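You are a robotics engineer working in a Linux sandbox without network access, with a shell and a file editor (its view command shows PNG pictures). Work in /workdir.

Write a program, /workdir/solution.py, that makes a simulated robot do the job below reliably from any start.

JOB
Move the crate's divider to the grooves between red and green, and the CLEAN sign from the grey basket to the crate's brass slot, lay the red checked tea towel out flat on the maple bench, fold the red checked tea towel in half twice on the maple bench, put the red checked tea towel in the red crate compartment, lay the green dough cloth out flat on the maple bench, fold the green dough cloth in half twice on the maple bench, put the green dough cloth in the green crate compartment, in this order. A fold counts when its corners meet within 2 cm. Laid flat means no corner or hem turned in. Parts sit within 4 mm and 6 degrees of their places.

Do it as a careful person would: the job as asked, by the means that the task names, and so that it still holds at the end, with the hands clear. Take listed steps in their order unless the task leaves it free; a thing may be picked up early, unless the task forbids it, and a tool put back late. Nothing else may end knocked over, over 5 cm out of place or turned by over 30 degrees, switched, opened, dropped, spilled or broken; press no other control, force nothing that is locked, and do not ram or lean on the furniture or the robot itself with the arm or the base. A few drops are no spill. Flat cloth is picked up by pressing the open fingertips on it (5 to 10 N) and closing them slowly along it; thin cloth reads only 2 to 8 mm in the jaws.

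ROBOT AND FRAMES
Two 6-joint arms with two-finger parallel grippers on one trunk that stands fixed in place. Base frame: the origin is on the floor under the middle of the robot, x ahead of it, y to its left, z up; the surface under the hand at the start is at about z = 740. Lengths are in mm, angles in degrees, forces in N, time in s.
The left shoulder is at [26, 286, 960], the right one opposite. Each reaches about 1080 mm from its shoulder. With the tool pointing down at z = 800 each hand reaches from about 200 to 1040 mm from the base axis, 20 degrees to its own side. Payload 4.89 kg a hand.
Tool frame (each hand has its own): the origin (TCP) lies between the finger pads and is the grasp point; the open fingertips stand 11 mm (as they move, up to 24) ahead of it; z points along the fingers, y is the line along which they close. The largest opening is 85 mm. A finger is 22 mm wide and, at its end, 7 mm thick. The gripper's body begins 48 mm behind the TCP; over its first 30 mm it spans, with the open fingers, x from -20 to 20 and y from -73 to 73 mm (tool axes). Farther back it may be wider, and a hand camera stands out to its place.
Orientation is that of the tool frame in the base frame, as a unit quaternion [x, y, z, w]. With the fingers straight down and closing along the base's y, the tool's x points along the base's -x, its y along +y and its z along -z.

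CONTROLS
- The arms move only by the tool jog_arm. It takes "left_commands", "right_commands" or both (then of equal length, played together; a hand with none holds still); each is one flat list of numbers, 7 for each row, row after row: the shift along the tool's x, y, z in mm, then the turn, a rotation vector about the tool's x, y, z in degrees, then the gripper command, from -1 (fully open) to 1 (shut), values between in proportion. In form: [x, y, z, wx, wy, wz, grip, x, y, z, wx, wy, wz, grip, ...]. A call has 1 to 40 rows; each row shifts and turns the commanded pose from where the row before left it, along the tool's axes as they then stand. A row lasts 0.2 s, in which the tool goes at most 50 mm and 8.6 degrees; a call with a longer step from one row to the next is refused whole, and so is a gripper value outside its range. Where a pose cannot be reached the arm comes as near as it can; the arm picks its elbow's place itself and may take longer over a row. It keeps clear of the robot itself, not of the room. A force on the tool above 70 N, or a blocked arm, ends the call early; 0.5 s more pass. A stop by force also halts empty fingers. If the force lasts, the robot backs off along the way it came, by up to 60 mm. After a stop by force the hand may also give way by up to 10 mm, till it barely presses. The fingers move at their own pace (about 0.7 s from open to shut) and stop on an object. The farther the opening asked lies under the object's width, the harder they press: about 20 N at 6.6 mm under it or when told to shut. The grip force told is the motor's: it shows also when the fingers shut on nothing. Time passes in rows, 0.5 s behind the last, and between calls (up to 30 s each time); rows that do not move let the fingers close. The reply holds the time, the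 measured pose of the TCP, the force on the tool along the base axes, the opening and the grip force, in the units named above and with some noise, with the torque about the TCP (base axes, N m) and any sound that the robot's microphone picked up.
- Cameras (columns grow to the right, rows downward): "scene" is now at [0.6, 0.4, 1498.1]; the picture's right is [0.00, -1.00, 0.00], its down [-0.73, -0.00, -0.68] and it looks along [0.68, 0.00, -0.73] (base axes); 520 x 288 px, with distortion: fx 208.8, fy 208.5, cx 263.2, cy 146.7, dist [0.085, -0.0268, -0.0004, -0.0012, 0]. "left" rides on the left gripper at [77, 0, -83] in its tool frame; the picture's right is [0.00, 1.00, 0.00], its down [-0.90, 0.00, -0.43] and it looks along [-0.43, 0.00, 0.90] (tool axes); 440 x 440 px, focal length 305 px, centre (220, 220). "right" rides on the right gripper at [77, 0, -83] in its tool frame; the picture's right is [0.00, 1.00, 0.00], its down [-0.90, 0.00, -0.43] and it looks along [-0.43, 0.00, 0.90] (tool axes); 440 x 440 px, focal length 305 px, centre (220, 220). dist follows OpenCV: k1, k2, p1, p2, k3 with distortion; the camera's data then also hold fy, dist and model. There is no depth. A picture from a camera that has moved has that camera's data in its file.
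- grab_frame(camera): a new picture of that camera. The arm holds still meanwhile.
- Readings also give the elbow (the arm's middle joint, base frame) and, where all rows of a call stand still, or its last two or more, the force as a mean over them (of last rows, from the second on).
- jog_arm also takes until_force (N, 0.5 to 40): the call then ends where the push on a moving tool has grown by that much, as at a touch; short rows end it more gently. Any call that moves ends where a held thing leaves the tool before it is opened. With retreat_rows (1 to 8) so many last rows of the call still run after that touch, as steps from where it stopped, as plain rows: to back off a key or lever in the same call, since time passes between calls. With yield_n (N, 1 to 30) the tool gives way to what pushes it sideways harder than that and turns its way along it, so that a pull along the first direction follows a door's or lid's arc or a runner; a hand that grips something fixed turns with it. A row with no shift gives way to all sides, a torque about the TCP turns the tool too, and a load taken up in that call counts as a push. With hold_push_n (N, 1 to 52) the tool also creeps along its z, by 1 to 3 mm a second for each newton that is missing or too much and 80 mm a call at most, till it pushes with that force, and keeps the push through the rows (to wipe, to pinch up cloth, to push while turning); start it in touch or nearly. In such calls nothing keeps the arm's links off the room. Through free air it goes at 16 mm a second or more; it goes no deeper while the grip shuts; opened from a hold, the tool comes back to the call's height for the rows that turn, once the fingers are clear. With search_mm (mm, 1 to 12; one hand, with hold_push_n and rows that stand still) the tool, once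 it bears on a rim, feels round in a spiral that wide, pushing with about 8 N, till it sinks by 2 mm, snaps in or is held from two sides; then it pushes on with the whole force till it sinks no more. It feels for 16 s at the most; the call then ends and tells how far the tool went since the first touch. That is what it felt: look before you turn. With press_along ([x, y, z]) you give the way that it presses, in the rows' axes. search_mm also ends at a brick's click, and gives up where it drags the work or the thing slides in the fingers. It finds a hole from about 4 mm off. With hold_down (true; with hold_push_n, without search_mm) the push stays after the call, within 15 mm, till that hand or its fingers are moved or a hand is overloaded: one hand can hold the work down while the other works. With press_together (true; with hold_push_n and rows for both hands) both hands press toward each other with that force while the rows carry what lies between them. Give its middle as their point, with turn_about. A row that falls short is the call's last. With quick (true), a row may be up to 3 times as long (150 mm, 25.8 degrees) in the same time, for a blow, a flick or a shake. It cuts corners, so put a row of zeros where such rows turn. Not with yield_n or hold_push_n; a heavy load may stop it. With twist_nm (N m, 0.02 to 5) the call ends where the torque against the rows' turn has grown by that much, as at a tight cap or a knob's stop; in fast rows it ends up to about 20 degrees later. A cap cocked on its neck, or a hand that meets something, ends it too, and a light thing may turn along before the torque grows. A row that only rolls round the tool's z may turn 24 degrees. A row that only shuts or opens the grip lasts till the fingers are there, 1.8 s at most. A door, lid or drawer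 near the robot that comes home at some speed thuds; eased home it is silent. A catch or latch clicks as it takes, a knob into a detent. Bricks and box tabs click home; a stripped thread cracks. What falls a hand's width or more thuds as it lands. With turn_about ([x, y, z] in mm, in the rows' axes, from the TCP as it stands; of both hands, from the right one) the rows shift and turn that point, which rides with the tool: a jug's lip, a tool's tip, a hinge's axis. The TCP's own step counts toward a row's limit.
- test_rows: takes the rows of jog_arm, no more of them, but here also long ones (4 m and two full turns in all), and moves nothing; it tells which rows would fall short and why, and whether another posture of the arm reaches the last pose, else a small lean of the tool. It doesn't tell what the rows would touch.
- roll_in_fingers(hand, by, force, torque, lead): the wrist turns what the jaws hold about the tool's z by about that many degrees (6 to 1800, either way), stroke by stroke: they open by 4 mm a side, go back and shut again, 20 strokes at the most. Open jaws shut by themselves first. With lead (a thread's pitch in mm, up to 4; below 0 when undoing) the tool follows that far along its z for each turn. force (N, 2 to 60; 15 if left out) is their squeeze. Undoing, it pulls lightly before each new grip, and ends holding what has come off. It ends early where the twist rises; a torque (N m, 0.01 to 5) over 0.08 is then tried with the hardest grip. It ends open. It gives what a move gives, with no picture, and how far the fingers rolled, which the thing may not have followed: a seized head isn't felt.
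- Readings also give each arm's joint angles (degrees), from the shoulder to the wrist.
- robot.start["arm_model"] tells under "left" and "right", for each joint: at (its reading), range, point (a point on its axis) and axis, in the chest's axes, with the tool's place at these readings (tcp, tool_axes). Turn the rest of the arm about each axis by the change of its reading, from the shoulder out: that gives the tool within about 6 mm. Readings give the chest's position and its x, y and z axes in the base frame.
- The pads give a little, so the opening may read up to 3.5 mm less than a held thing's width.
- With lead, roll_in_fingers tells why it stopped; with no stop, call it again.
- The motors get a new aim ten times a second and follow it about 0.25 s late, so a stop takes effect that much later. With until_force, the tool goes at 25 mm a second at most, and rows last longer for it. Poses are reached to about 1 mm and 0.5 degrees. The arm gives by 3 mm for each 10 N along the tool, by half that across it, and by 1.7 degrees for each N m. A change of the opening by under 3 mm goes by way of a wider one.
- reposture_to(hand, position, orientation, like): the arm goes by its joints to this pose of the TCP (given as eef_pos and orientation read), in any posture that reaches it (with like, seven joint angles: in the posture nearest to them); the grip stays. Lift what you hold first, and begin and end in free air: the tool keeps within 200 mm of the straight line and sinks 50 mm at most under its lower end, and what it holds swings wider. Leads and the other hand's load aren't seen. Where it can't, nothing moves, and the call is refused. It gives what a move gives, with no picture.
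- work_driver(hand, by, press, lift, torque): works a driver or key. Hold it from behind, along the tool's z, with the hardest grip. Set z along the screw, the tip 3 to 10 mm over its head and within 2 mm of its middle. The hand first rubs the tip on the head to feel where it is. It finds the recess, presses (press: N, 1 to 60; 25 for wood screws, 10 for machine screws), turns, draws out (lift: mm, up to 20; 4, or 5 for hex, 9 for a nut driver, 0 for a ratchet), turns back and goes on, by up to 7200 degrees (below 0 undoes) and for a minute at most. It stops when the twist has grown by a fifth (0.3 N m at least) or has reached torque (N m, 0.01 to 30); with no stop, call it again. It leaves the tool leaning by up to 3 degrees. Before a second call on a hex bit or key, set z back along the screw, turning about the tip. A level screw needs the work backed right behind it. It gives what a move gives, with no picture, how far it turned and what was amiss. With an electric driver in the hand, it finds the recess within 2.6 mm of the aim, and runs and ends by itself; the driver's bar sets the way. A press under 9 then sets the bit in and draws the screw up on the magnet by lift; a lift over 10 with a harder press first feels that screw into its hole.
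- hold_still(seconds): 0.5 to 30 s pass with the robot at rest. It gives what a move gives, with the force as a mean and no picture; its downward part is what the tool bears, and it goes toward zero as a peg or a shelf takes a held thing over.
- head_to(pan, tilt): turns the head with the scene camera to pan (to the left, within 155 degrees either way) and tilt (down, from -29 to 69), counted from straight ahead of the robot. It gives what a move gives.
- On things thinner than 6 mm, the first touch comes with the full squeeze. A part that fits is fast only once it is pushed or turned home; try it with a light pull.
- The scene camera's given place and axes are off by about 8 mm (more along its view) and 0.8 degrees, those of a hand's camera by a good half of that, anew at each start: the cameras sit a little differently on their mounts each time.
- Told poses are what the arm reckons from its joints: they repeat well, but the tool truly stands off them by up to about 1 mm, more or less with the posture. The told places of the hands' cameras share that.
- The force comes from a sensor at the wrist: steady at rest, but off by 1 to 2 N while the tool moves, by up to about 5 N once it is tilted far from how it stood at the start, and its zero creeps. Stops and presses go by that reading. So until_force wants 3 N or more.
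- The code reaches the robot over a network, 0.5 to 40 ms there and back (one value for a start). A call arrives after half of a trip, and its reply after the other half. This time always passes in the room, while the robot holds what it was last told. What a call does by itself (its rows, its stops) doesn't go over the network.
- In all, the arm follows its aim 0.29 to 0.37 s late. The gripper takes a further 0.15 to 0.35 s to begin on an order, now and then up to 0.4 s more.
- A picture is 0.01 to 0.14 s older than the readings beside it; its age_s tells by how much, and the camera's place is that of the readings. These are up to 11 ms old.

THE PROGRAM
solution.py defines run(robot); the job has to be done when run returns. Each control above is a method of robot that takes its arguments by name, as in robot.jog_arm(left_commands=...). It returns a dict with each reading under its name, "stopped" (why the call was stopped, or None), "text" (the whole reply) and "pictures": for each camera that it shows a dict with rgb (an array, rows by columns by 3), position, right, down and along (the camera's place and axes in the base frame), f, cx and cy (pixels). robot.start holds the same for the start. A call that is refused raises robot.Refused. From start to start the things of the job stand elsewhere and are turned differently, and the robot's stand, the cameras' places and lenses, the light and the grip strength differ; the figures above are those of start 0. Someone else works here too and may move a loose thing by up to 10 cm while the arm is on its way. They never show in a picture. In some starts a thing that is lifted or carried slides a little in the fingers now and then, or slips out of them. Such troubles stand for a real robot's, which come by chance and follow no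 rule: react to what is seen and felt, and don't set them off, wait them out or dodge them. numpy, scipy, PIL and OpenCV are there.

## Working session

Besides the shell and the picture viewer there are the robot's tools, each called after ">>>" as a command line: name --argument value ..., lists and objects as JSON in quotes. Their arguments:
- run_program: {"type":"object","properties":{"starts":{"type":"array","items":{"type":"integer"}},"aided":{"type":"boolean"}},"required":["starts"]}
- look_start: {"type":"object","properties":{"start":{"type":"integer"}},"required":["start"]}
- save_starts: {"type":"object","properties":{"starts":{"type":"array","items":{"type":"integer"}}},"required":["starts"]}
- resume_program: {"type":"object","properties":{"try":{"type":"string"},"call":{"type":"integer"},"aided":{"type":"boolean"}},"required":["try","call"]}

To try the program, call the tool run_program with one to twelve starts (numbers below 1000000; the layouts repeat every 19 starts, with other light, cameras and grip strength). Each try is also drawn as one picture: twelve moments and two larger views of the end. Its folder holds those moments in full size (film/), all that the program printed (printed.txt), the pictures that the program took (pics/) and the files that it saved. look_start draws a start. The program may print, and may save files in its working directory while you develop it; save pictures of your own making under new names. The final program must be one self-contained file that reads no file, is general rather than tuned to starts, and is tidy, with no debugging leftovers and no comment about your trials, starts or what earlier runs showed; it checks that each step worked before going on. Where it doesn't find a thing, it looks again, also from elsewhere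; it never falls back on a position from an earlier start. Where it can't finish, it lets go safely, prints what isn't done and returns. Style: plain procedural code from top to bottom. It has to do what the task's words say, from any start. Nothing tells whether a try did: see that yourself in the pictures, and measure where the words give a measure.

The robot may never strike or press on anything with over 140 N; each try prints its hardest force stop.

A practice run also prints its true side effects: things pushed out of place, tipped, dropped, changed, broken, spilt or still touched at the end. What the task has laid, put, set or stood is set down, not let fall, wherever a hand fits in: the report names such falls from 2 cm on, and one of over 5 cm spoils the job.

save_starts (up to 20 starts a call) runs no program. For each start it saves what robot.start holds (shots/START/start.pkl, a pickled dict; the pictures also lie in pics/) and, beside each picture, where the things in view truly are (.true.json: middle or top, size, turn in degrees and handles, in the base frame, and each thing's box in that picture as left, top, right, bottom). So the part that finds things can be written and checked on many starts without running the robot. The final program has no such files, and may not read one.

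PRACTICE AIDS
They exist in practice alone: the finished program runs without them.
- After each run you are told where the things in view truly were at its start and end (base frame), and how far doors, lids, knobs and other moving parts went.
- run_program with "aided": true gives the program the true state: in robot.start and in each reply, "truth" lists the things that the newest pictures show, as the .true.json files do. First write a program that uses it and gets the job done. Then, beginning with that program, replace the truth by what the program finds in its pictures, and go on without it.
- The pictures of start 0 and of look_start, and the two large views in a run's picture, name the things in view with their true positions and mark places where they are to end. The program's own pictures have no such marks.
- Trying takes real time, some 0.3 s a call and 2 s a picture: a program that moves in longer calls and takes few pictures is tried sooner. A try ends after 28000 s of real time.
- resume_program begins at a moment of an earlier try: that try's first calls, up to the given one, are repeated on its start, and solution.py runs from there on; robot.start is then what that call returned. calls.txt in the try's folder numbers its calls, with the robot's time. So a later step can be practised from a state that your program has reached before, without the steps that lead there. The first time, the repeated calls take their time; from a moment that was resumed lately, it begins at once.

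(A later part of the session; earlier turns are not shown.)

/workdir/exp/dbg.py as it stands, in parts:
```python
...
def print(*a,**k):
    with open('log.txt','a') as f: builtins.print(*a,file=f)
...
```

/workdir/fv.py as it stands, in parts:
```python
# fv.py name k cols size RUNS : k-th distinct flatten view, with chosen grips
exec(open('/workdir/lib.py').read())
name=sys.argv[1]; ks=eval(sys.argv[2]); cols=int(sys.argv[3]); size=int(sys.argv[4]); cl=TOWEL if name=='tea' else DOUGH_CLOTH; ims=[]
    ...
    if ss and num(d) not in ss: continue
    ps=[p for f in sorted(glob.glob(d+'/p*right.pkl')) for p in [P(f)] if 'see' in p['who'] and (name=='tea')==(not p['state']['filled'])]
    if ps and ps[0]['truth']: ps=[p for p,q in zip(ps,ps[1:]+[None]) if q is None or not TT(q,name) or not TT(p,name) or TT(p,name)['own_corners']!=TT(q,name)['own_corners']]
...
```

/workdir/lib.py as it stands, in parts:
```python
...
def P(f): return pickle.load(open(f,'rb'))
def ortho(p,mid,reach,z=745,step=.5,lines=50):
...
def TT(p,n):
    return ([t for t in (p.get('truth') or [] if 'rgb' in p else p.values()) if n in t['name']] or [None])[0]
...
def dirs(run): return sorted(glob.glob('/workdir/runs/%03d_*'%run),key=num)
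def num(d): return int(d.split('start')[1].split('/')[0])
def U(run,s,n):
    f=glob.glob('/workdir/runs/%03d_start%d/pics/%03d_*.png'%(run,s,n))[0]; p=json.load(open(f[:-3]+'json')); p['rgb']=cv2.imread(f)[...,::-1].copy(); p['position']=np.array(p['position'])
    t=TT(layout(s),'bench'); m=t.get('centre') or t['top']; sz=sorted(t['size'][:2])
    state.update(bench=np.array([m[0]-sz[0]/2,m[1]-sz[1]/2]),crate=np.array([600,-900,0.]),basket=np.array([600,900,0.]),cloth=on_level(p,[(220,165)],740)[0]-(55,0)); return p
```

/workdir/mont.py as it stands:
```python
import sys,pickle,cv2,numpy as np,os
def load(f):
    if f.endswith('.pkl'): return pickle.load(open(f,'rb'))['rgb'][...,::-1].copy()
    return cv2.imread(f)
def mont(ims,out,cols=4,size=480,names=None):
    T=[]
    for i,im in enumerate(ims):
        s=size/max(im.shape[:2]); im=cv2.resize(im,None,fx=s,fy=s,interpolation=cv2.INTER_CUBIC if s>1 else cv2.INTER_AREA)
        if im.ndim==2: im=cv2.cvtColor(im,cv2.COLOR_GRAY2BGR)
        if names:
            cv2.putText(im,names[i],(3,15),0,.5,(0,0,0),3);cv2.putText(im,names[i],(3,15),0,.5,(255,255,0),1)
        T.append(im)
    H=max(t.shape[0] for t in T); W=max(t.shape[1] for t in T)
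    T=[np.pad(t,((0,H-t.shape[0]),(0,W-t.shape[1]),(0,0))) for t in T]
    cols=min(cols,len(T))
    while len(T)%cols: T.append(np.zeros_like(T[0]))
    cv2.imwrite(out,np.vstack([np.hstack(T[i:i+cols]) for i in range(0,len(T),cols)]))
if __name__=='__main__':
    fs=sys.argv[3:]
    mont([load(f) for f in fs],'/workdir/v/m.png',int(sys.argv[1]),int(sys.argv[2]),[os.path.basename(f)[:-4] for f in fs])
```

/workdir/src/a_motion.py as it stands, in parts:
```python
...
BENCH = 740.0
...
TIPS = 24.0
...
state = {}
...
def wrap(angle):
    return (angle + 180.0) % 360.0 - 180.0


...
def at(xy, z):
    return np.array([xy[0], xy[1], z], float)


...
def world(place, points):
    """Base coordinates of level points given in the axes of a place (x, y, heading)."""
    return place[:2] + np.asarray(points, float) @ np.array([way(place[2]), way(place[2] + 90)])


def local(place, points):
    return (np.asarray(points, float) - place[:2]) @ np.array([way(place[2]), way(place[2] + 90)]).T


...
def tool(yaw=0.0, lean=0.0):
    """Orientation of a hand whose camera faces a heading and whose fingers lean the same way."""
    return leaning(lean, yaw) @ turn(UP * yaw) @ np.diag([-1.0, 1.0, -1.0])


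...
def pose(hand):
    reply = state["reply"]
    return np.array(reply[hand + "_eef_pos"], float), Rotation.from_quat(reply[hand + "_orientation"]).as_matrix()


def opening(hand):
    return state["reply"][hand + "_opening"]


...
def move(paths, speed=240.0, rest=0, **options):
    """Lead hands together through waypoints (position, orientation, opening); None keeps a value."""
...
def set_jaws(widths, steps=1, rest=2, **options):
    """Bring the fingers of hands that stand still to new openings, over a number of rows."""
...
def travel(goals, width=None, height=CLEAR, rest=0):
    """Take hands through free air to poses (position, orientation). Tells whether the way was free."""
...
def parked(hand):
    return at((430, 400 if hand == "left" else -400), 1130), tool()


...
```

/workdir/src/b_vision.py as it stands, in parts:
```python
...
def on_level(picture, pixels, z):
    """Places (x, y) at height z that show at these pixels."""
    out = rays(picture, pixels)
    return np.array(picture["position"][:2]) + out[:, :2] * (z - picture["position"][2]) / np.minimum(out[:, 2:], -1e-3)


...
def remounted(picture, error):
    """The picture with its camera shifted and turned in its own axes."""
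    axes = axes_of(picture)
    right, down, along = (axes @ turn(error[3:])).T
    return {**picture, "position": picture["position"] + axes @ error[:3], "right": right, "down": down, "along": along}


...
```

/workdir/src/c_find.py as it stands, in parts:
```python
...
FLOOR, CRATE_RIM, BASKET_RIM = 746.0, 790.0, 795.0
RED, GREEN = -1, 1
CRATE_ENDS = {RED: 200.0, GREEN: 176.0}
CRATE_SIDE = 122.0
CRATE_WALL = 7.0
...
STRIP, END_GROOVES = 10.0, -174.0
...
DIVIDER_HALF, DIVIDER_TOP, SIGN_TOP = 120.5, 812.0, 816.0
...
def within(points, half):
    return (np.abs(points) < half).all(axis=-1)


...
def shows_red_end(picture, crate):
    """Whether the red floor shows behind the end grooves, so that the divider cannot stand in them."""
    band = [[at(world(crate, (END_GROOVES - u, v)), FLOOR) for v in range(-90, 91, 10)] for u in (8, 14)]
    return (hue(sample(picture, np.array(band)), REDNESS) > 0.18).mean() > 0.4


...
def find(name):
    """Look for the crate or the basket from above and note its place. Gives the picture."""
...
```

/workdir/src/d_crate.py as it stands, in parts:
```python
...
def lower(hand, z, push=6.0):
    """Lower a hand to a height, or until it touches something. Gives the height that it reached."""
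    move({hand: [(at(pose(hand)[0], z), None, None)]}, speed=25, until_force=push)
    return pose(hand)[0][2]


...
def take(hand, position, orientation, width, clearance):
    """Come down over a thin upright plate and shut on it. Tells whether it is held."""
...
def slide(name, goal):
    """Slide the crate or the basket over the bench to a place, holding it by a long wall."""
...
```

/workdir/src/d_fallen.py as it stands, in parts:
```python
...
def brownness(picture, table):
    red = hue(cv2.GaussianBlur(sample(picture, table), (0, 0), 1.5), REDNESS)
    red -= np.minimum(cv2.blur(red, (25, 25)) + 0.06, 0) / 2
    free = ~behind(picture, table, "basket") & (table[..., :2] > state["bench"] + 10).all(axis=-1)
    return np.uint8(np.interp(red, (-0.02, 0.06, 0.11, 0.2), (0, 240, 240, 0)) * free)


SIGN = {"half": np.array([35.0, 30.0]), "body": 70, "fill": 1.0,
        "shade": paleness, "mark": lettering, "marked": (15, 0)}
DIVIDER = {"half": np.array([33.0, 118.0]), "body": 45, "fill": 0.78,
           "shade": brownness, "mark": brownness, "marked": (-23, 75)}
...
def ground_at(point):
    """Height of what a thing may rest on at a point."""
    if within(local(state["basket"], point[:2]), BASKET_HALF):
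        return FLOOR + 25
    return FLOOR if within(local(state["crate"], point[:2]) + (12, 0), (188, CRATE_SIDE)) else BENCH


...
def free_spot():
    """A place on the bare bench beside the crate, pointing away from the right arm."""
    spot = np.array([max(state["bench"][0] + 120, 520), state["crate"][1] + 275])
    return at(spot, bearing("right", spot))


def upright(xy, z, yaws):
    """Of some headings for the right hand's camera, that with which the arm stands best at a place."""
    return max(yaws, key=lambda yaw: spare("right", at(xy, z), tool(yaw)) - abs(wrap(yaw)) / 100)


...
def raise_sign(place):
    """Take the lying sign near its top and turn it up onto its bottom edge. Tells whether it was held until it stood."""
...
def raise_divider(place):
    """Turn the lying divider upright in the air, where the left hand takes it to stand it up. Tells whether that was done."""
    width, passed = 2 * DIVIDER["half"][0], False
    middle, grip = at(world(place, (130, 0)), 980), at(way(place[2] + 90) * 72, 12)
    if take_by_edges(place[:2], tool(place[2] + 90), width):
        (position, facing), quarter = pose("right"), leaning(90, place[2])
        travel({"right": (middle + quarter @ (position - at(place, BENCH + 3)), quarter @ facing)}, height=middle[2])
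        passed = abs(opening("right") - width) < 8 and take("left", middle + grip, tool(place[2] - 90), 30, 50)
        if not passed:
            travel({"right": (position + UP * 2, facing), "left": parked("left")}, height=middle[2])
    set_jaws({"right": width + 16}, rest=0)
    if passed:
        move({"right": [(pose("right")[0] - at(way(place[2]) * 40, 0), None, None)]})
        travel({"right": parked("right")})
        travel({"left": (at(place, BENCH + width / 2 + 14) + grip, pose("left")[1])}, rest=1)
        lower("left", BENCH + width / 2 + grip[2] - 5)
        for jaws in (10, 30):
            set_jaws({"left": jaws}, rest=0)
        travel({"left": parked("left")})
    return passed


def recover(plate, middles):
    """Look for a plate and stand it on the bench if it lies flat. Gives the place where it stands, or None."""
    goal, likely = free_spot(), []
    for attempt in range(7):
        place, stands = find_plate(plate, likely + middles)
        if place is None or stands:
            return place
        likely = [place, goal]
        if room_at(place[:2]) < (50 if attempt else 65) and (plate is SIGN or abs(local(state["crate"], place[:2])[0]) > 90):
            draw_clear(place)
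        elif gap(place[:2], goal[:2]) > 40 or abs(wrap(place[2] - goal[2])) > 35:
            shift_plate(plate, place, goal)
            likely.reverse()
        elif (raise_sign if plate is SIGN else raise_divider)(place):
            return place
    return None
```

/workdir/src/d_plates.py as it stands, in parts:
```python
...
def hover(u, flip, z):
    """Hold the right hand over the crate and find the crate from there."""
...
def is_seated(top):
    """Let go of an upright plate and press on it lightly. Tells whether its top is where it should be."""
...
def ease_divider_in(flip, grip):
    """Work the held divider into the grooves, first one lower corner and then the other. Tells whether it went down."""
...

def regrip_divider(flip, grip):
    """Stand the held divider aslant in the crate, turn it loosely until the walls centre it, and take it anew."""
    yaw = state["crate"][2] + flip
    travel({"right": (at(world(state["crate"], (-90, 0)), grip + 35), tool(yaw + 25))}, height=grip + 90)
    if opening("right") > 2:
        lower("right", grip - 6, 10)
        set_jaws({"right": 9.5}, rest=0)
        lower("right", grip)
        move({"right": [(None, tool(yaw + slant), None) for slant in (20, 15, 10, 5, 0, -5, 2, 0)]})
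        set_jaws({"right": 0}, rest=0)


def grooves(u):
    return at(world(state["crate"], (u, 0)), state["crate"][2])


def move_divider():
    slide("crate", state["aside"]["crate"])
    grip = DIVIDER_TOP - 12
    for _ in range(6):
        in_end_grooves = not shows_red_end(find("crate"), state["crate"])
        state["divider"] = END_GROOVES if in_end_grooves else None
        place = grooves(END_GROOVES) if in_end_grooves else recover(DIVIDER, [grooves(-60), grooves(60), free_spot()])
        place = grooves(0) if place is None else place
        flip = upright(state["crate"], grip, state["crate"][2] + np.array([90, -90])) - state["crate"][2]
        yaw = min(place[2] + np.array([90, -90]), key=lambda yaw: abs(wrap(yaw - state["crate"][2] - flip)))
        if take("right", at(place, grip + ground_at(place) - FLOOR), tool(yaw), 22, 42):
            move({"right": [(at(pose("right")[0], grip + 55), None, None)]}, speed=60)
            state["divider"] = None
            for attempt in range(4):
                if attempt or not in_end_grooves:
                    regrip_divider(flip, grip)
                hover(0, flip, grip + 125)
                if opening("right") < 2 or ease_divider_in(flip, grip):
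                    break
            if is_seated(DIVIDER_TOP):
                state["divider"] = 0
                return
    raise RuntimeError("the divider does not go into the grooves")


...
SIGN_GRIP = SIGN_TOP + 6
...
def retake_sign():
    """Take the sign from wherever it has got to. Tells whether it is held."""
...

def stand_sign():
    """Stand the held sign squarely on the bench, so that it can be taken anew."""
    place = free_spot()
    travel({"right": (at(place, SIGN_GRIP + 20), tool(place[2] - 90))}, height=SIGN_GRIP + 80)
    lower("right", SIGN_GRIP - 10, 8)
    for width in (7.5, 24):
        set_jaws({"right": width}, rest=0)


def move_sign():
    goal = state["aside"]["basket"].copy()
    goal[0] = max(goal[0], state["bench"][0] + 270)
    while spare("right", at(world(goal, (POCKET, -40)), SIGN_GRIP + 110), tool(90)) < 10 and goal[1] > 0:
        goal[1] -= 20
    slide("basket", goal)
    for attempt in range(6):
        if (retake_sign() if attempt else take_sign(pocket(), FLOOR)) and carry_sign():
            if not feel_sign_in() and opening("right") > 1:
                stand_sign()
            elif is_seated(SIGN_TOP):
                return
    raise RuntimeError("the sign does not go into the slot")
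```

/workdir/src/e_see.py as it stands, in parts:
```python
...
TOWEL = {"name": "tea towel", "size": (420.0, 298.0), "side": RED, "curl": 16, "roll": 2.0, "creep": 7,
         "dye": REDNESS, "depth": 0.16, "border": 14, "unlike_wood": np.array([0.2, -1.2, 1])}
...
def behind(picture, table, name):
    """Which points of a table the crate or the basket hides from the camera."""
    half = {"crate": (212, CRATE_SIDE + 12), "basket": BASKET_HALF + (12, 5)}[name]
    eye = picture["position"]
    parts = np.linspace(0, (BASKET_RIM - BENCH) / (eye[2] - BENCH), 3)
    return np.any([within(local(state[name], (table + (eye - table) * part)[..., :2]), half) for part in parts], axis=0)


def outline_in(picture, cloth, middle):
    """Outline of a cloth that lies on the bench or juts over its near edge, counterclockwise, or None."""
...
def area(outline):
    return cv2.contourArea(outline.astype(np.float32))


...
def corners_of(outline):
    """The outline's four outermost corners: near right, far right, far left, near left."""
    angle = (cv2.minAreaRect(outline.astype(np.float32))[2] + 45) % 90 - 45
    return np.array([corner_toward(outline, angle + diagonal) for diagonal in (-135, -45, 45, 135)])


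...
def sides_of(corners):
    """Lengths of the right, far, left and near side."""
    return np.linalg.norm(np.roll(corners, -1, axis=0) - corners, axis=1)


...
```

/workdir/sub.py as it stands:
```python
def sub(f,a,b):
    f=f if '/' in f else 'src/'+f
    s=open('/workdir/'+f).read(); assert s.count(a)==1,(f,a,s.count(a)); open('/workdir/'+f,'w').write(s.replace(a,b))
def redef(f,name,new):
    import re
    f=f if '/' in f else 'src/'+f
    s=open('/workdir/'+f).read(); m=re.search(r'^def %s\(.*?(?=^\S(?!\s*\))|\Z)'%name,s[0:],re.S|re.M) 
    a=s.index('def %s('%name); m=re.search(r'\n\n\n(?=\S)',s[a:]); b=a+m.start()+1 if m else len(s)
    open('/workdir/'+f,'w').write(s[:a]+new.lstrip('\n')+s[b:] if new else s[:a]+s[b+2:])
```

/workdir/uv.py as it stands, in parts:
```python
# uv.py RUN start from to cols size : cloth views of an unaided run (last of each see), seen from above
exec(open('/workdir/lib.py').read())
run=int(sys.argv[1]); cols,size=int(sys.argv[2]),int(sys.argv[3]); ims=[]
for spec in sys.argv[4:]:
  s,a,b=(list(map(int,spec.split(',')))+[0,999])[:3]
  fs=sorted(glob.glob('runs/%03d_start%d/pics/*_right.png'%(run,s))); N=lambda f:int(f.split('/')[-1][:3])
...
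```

View /workdir/v/m.png

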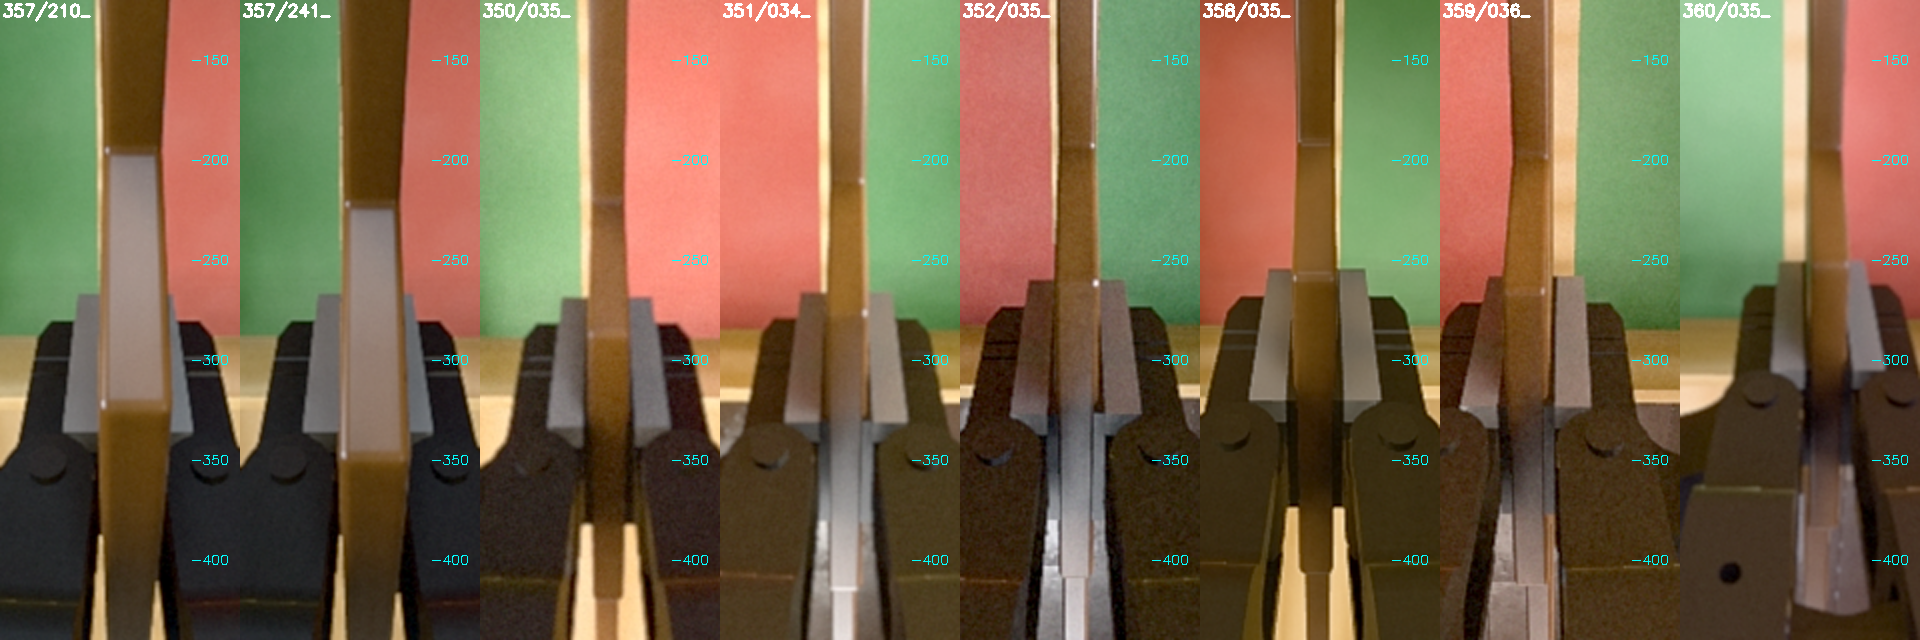

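```bash
cd /workdir && cat > /tmp/ed.py <<'E'
from sub import *
f='d_fallen.py'
sub(f,'''    free = ~behind(picture, table, "basket") & (table[..., :2] > state["bench"] + 10).all(axis=-1)
''','''    free = ~behind(picture, table, "basket") & (table[..., :2] > state["bench"] + 10).all(axis=-1)
    free |= within(local(state["crate"], table[..., :2]), (CRATE_ENDS[RED], CRATE_SIDE + CRATE_WALL))
''')
sub(f,'''        elif (raise_sign if plate is SIGN else raise_divider)(place):
''','''        elif plate is DIVIDER:
            raise_divider(place)
        elif raise_sign(place):
''')
sub(f,'''where the left hand takes it to stand it up. Tells whether that was done."""''','''where the left hand takes it to stand it on the bench."""''')
sub(f,'''        travel({"left": parked("left")})
    return passed
''','''        travel({"left": parked("left")})
''')
sub(f,'''state["crate"][1] + 275''','''state["crate"][1] + 300''')
sub(f,'''def recover(plate, middles):''','''def stand_plate(grip):
    """Stand a plate that is held at about some height squarely on the bench, so that it can be taken anew."""
    place = free_spot()
    travel({"right": (at(place, grip + 25), tool(place[2] - 90))}, height=grip + 90)
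    lower("right", BENCH + TIPS + 5, 8)
    for width in (opening("right") + 3.5, 24):
        set_jaws({"right": width}, rest=0)


def recover(plate, middles):''')
f='d_plates.py'
redef(f,'stand_sign','')
sub(f,'stand_sign()','stand_plate(SIGN_GRIP)')
redef(f,'regrip_divider','''
def regrip_divider(flip, grip):
    """Stand the held divider aslant in the crate and turn it loosely until the walls centre it. Tells whether they did."""
    yaw = state["crate"][2] + flip
    travel({"right": (at(world(state["crate"], (-87, 0)), grip + 55), tool(yaw + 35))}, height=grip + 90)
    if opening("right") < 2 or lower("right", grip - 6, 10) > grip + 12:
        return False
    set_jaws({"right": 9.5}, rest=0)
    lower("right", grip)
    move({"right": [(None, tool(yaw + slant), None) for slant in (*range(30, -6, -5), 2, 0)]})
    set_jaws({"right": 0}, rest=0)
    return True


def seat_divider(flip, grip, centred):
    """Put the held divider into the middle grooves. Tells whether it sits there."""
    for _ in range(3):
        if not (centred or regrip_divider(flip, grip)):
            break
        hover(0, flip, grip + 125)
        if opening("right") < 2 or ease_divider_in(flip, grip):
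            return is_seated(DIVIDER_TOP)
        centred = False
    return False
''')
redef(f,'move_divider','''
def move_divider():
    slide("crate", state["aside"]["crate"])
    grip = DIVIDER_TOP - 12
    for _ in range(10):
        in_end_grooves = not shows_red_end(find("crate"), state["crate"])
        state["divider"] = END_GROOVES if in_end_grooves else None
        found = grooves(END_GROOVES) if in_end_grooves else recover(DIVIDER, [grooves(-60), grooves(60), free_spot()])
        place = grooves(0) if found is None else found
        flip = upright(state["crate"], grip, state["crate"][2] + np.array([90, -90])) - state["crate"][2]
        yaw = min(place[2] + np.array([90, -90]), key=lambda yaw: abs(wrap(yaw - state["crate"][2] - flip)))
        if take("right", at(place, grip + ground_at(place) - FLOOR), tool(yaw), 22, 42):
            move({"right": [(at(pose("right")[0], grip + 55), None, None)]}, speed=60)
            state["divider"] = None
            if found is not None and seat_divider(flip, grip, in_end_grooves):
                state["divider"] = 0
                return
            if opening("right") > 2:
                stand_plate(grip)
    raise RuntimeError("the divider does not go into the grooves")
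''')
sub(f,'''    for attempt in range(6):
        if (retake_sign()''','''    for attempt in range(10):
        if (retake_sign()''')
E
PYTHONPATH=/workdir python3 /tmp/ed.py; python3 uv.py 65 7 270 350 361 && echo ok
```

```text
ok
```

View /workdir/v/m.png

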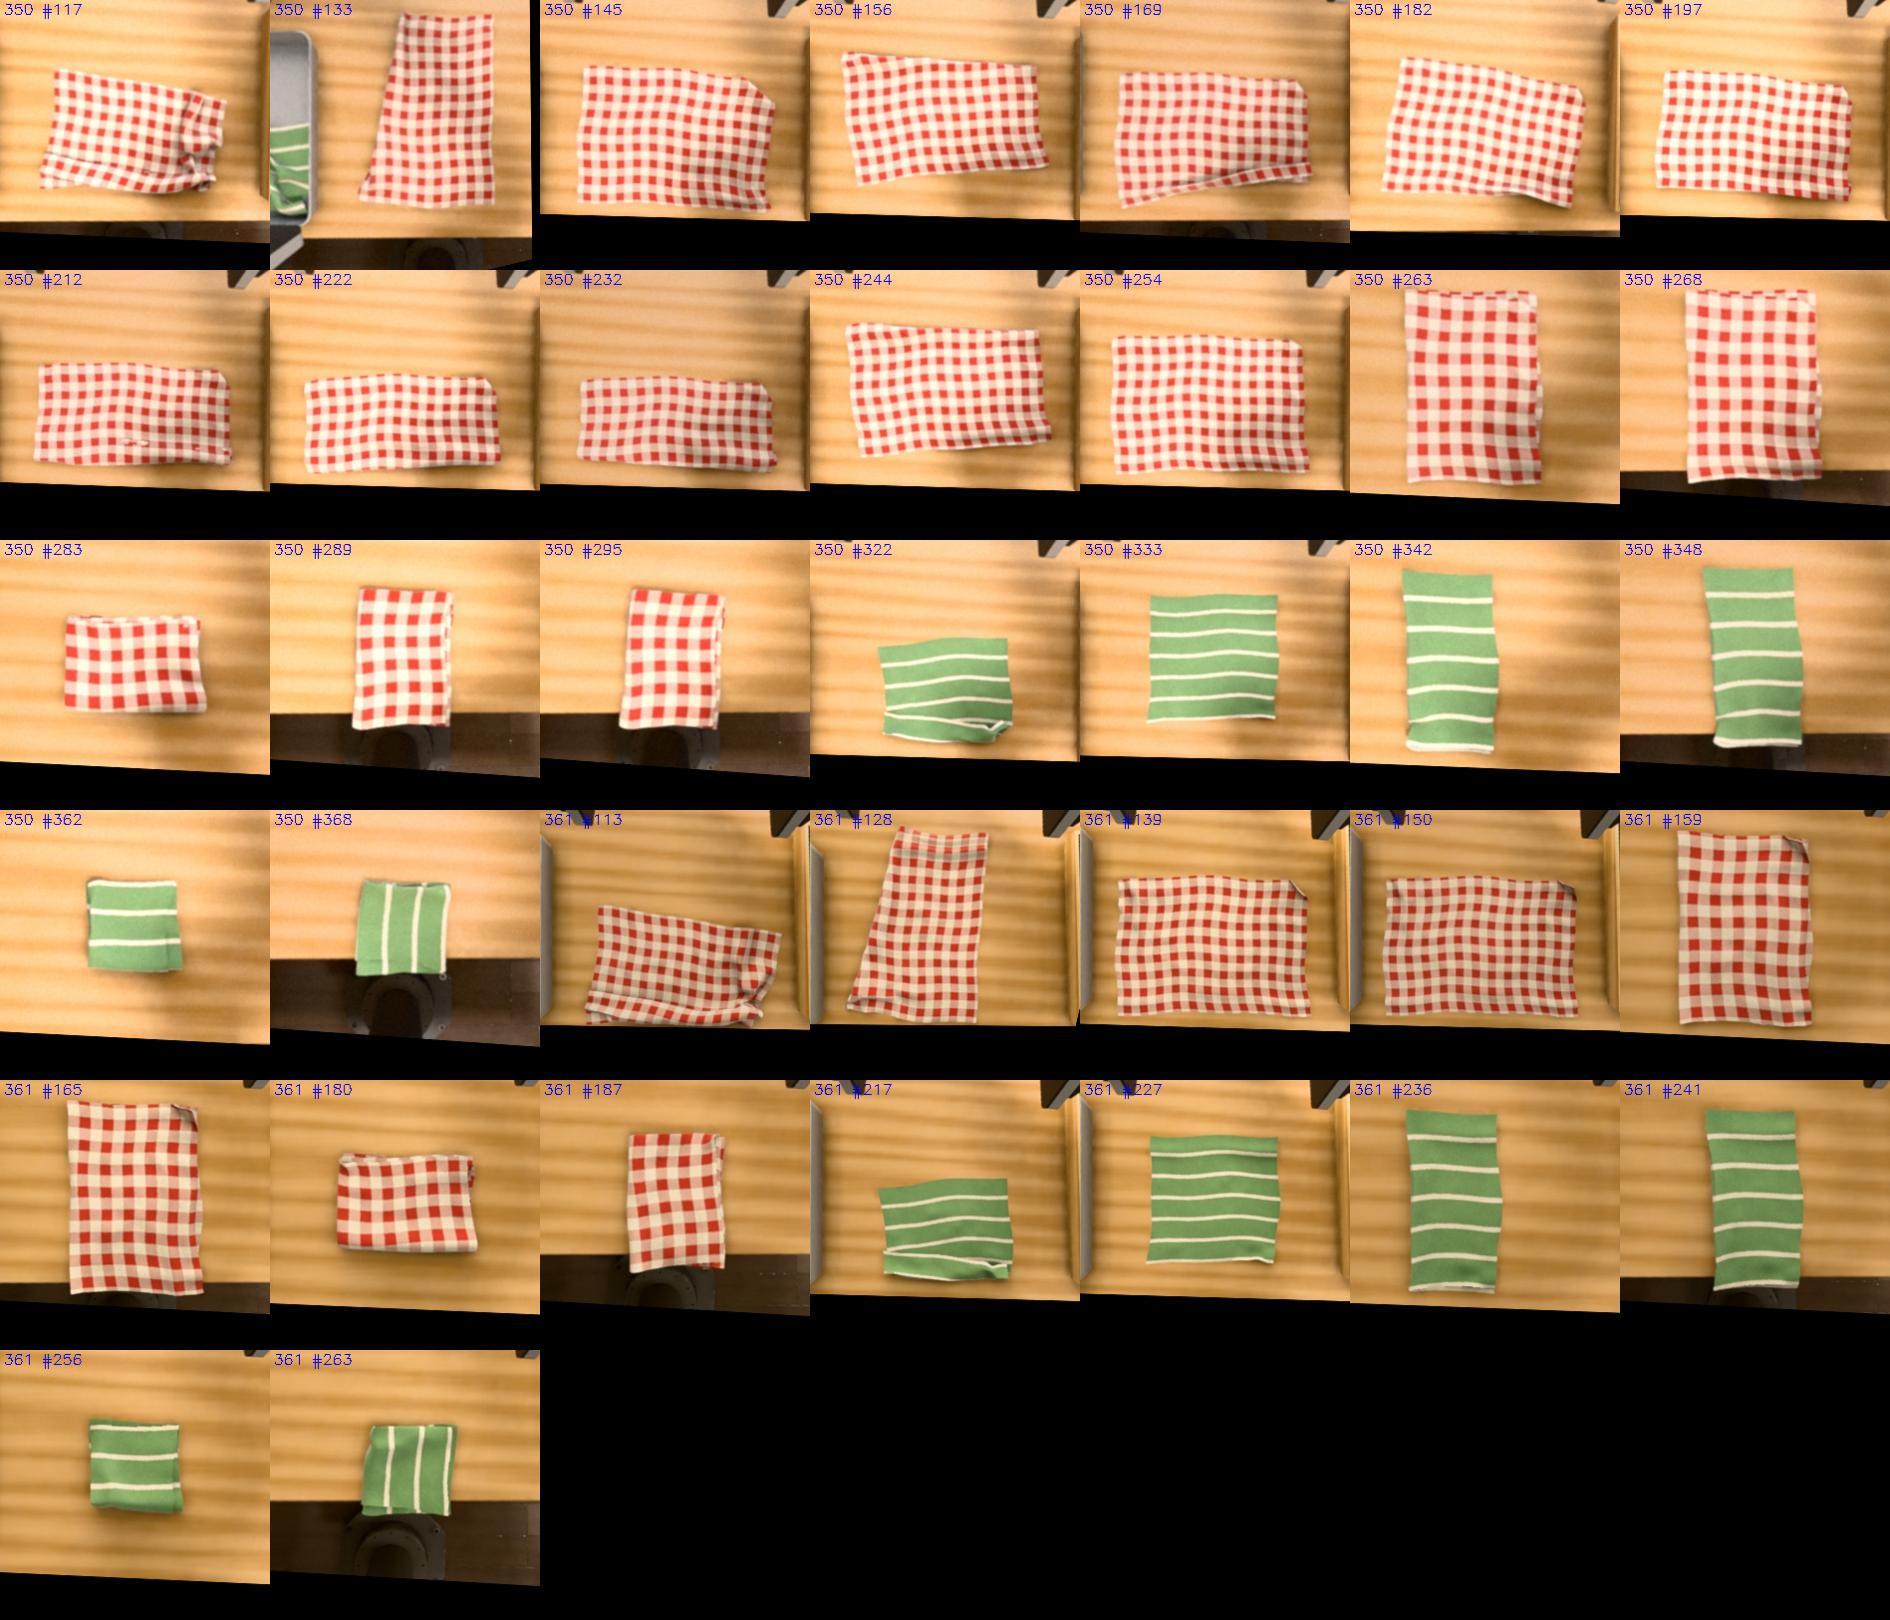

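```bash
cd /workdir && cat > pf.py <<'E'
# post-fetch towel views: pf.py cols size maxfar RUNS
exec(open('/workdir/lib.py').read())
cols,size,most=map(int,sys.argv[1:4]); ims=[]; fars=[]
for run in map(int,sys.argv[4:]):
  for d in dirs(run):
    s=num(d); p=None
    if glob.glob(d+'/p*.pkl'):
        for f in sorted(glob.glob(d+'/p*right.pkl')):
            q=P(f)
            if 'see' in q['who']: state.update(q['state']); p=remounted(q,state['mounts']['right']); p['truth']=[TT(p,'tea')]; break
    else:
        for f in sorted(glob.glob(d+'/pics/*_right.json')):
            q=json.load(open(f)); q['position']=np.array(q['position']); n=int(f.split('/')[-1][:3])
            if n>80 and abs(on_level(q,[(220,165)],740)[0][1])<230 and q['position'][2]>1190: p=U(run,s,n); break
    if p is None: continue
    o=outline_in(p,TOWEL,state['cloth'])
    if o is None or area(o)<50000: continue
    sd=sides_of(corners_of(o)).astype(int); fars.append(int(sd[1]))
    if sd[1]>most: continue
    m=(o.min(0)+o.max(0))/2; im,px=ortho(p,m,230,744,460/size,0); cv2.putText(im,'%d %s'%(s,sd),(3,14),0,.5,(0,0,0),1); ims.append(im)
print(sorted(fars)); mont(ims,'/workdir/v/m.png',cols,size)
E
python3 pf.py 5 380 404 57 59 61 65
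```

```text
[311, 320, 321, 322, 323, 335, 342, 348, 351, 351, 354, 357, 360, 361, 363, 369, 377, 379, 379, 390, 399, 403, 408, 411, 412, 414, 414, 414, 415, 415, 415, 415, 415, 416, 417, 417, 418, 418, 418, 419, 419, 419, 420, 420, 421, 426]
```

View /workdir/v/m.png

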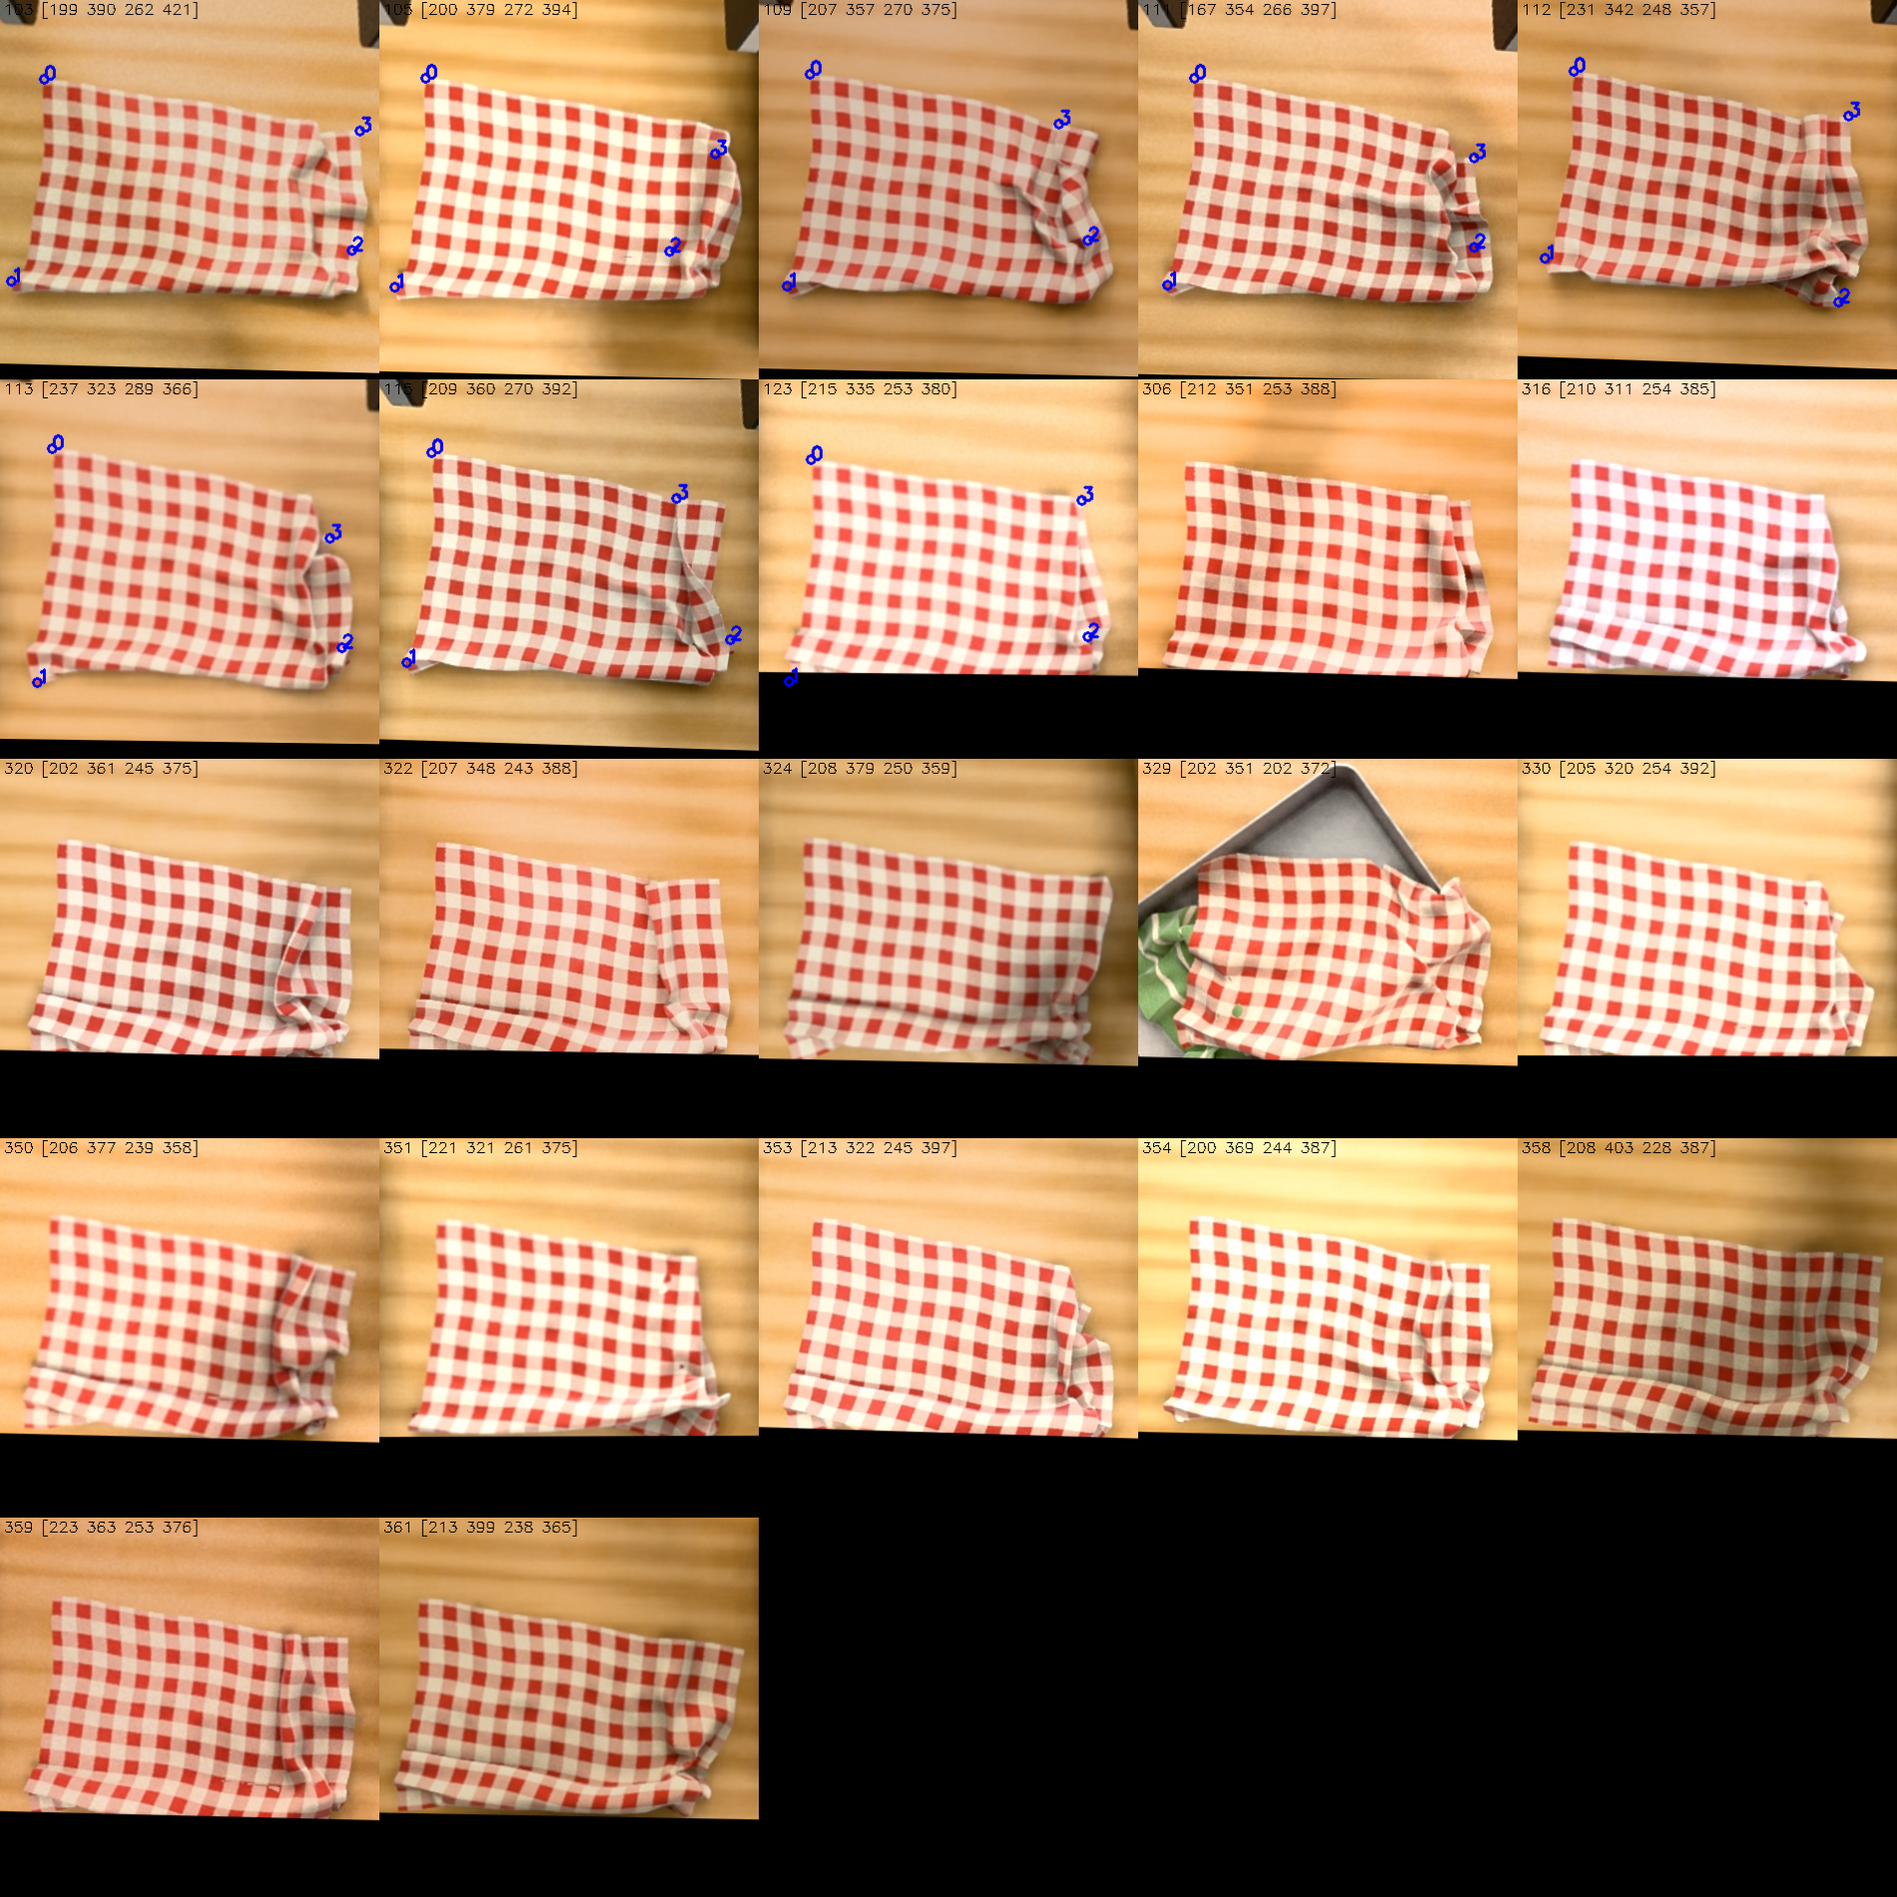

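```bash
cd /workdir && python3 pf.py 6 310 500 45 51 54
```

```text
[333, 336, 342, 348, 381, 382, 390, 405, 407, 408, 412, 413, 415, 415, 415, 416, 416, 417, 418, 418, 418, 419, 419, 419, 420]
```

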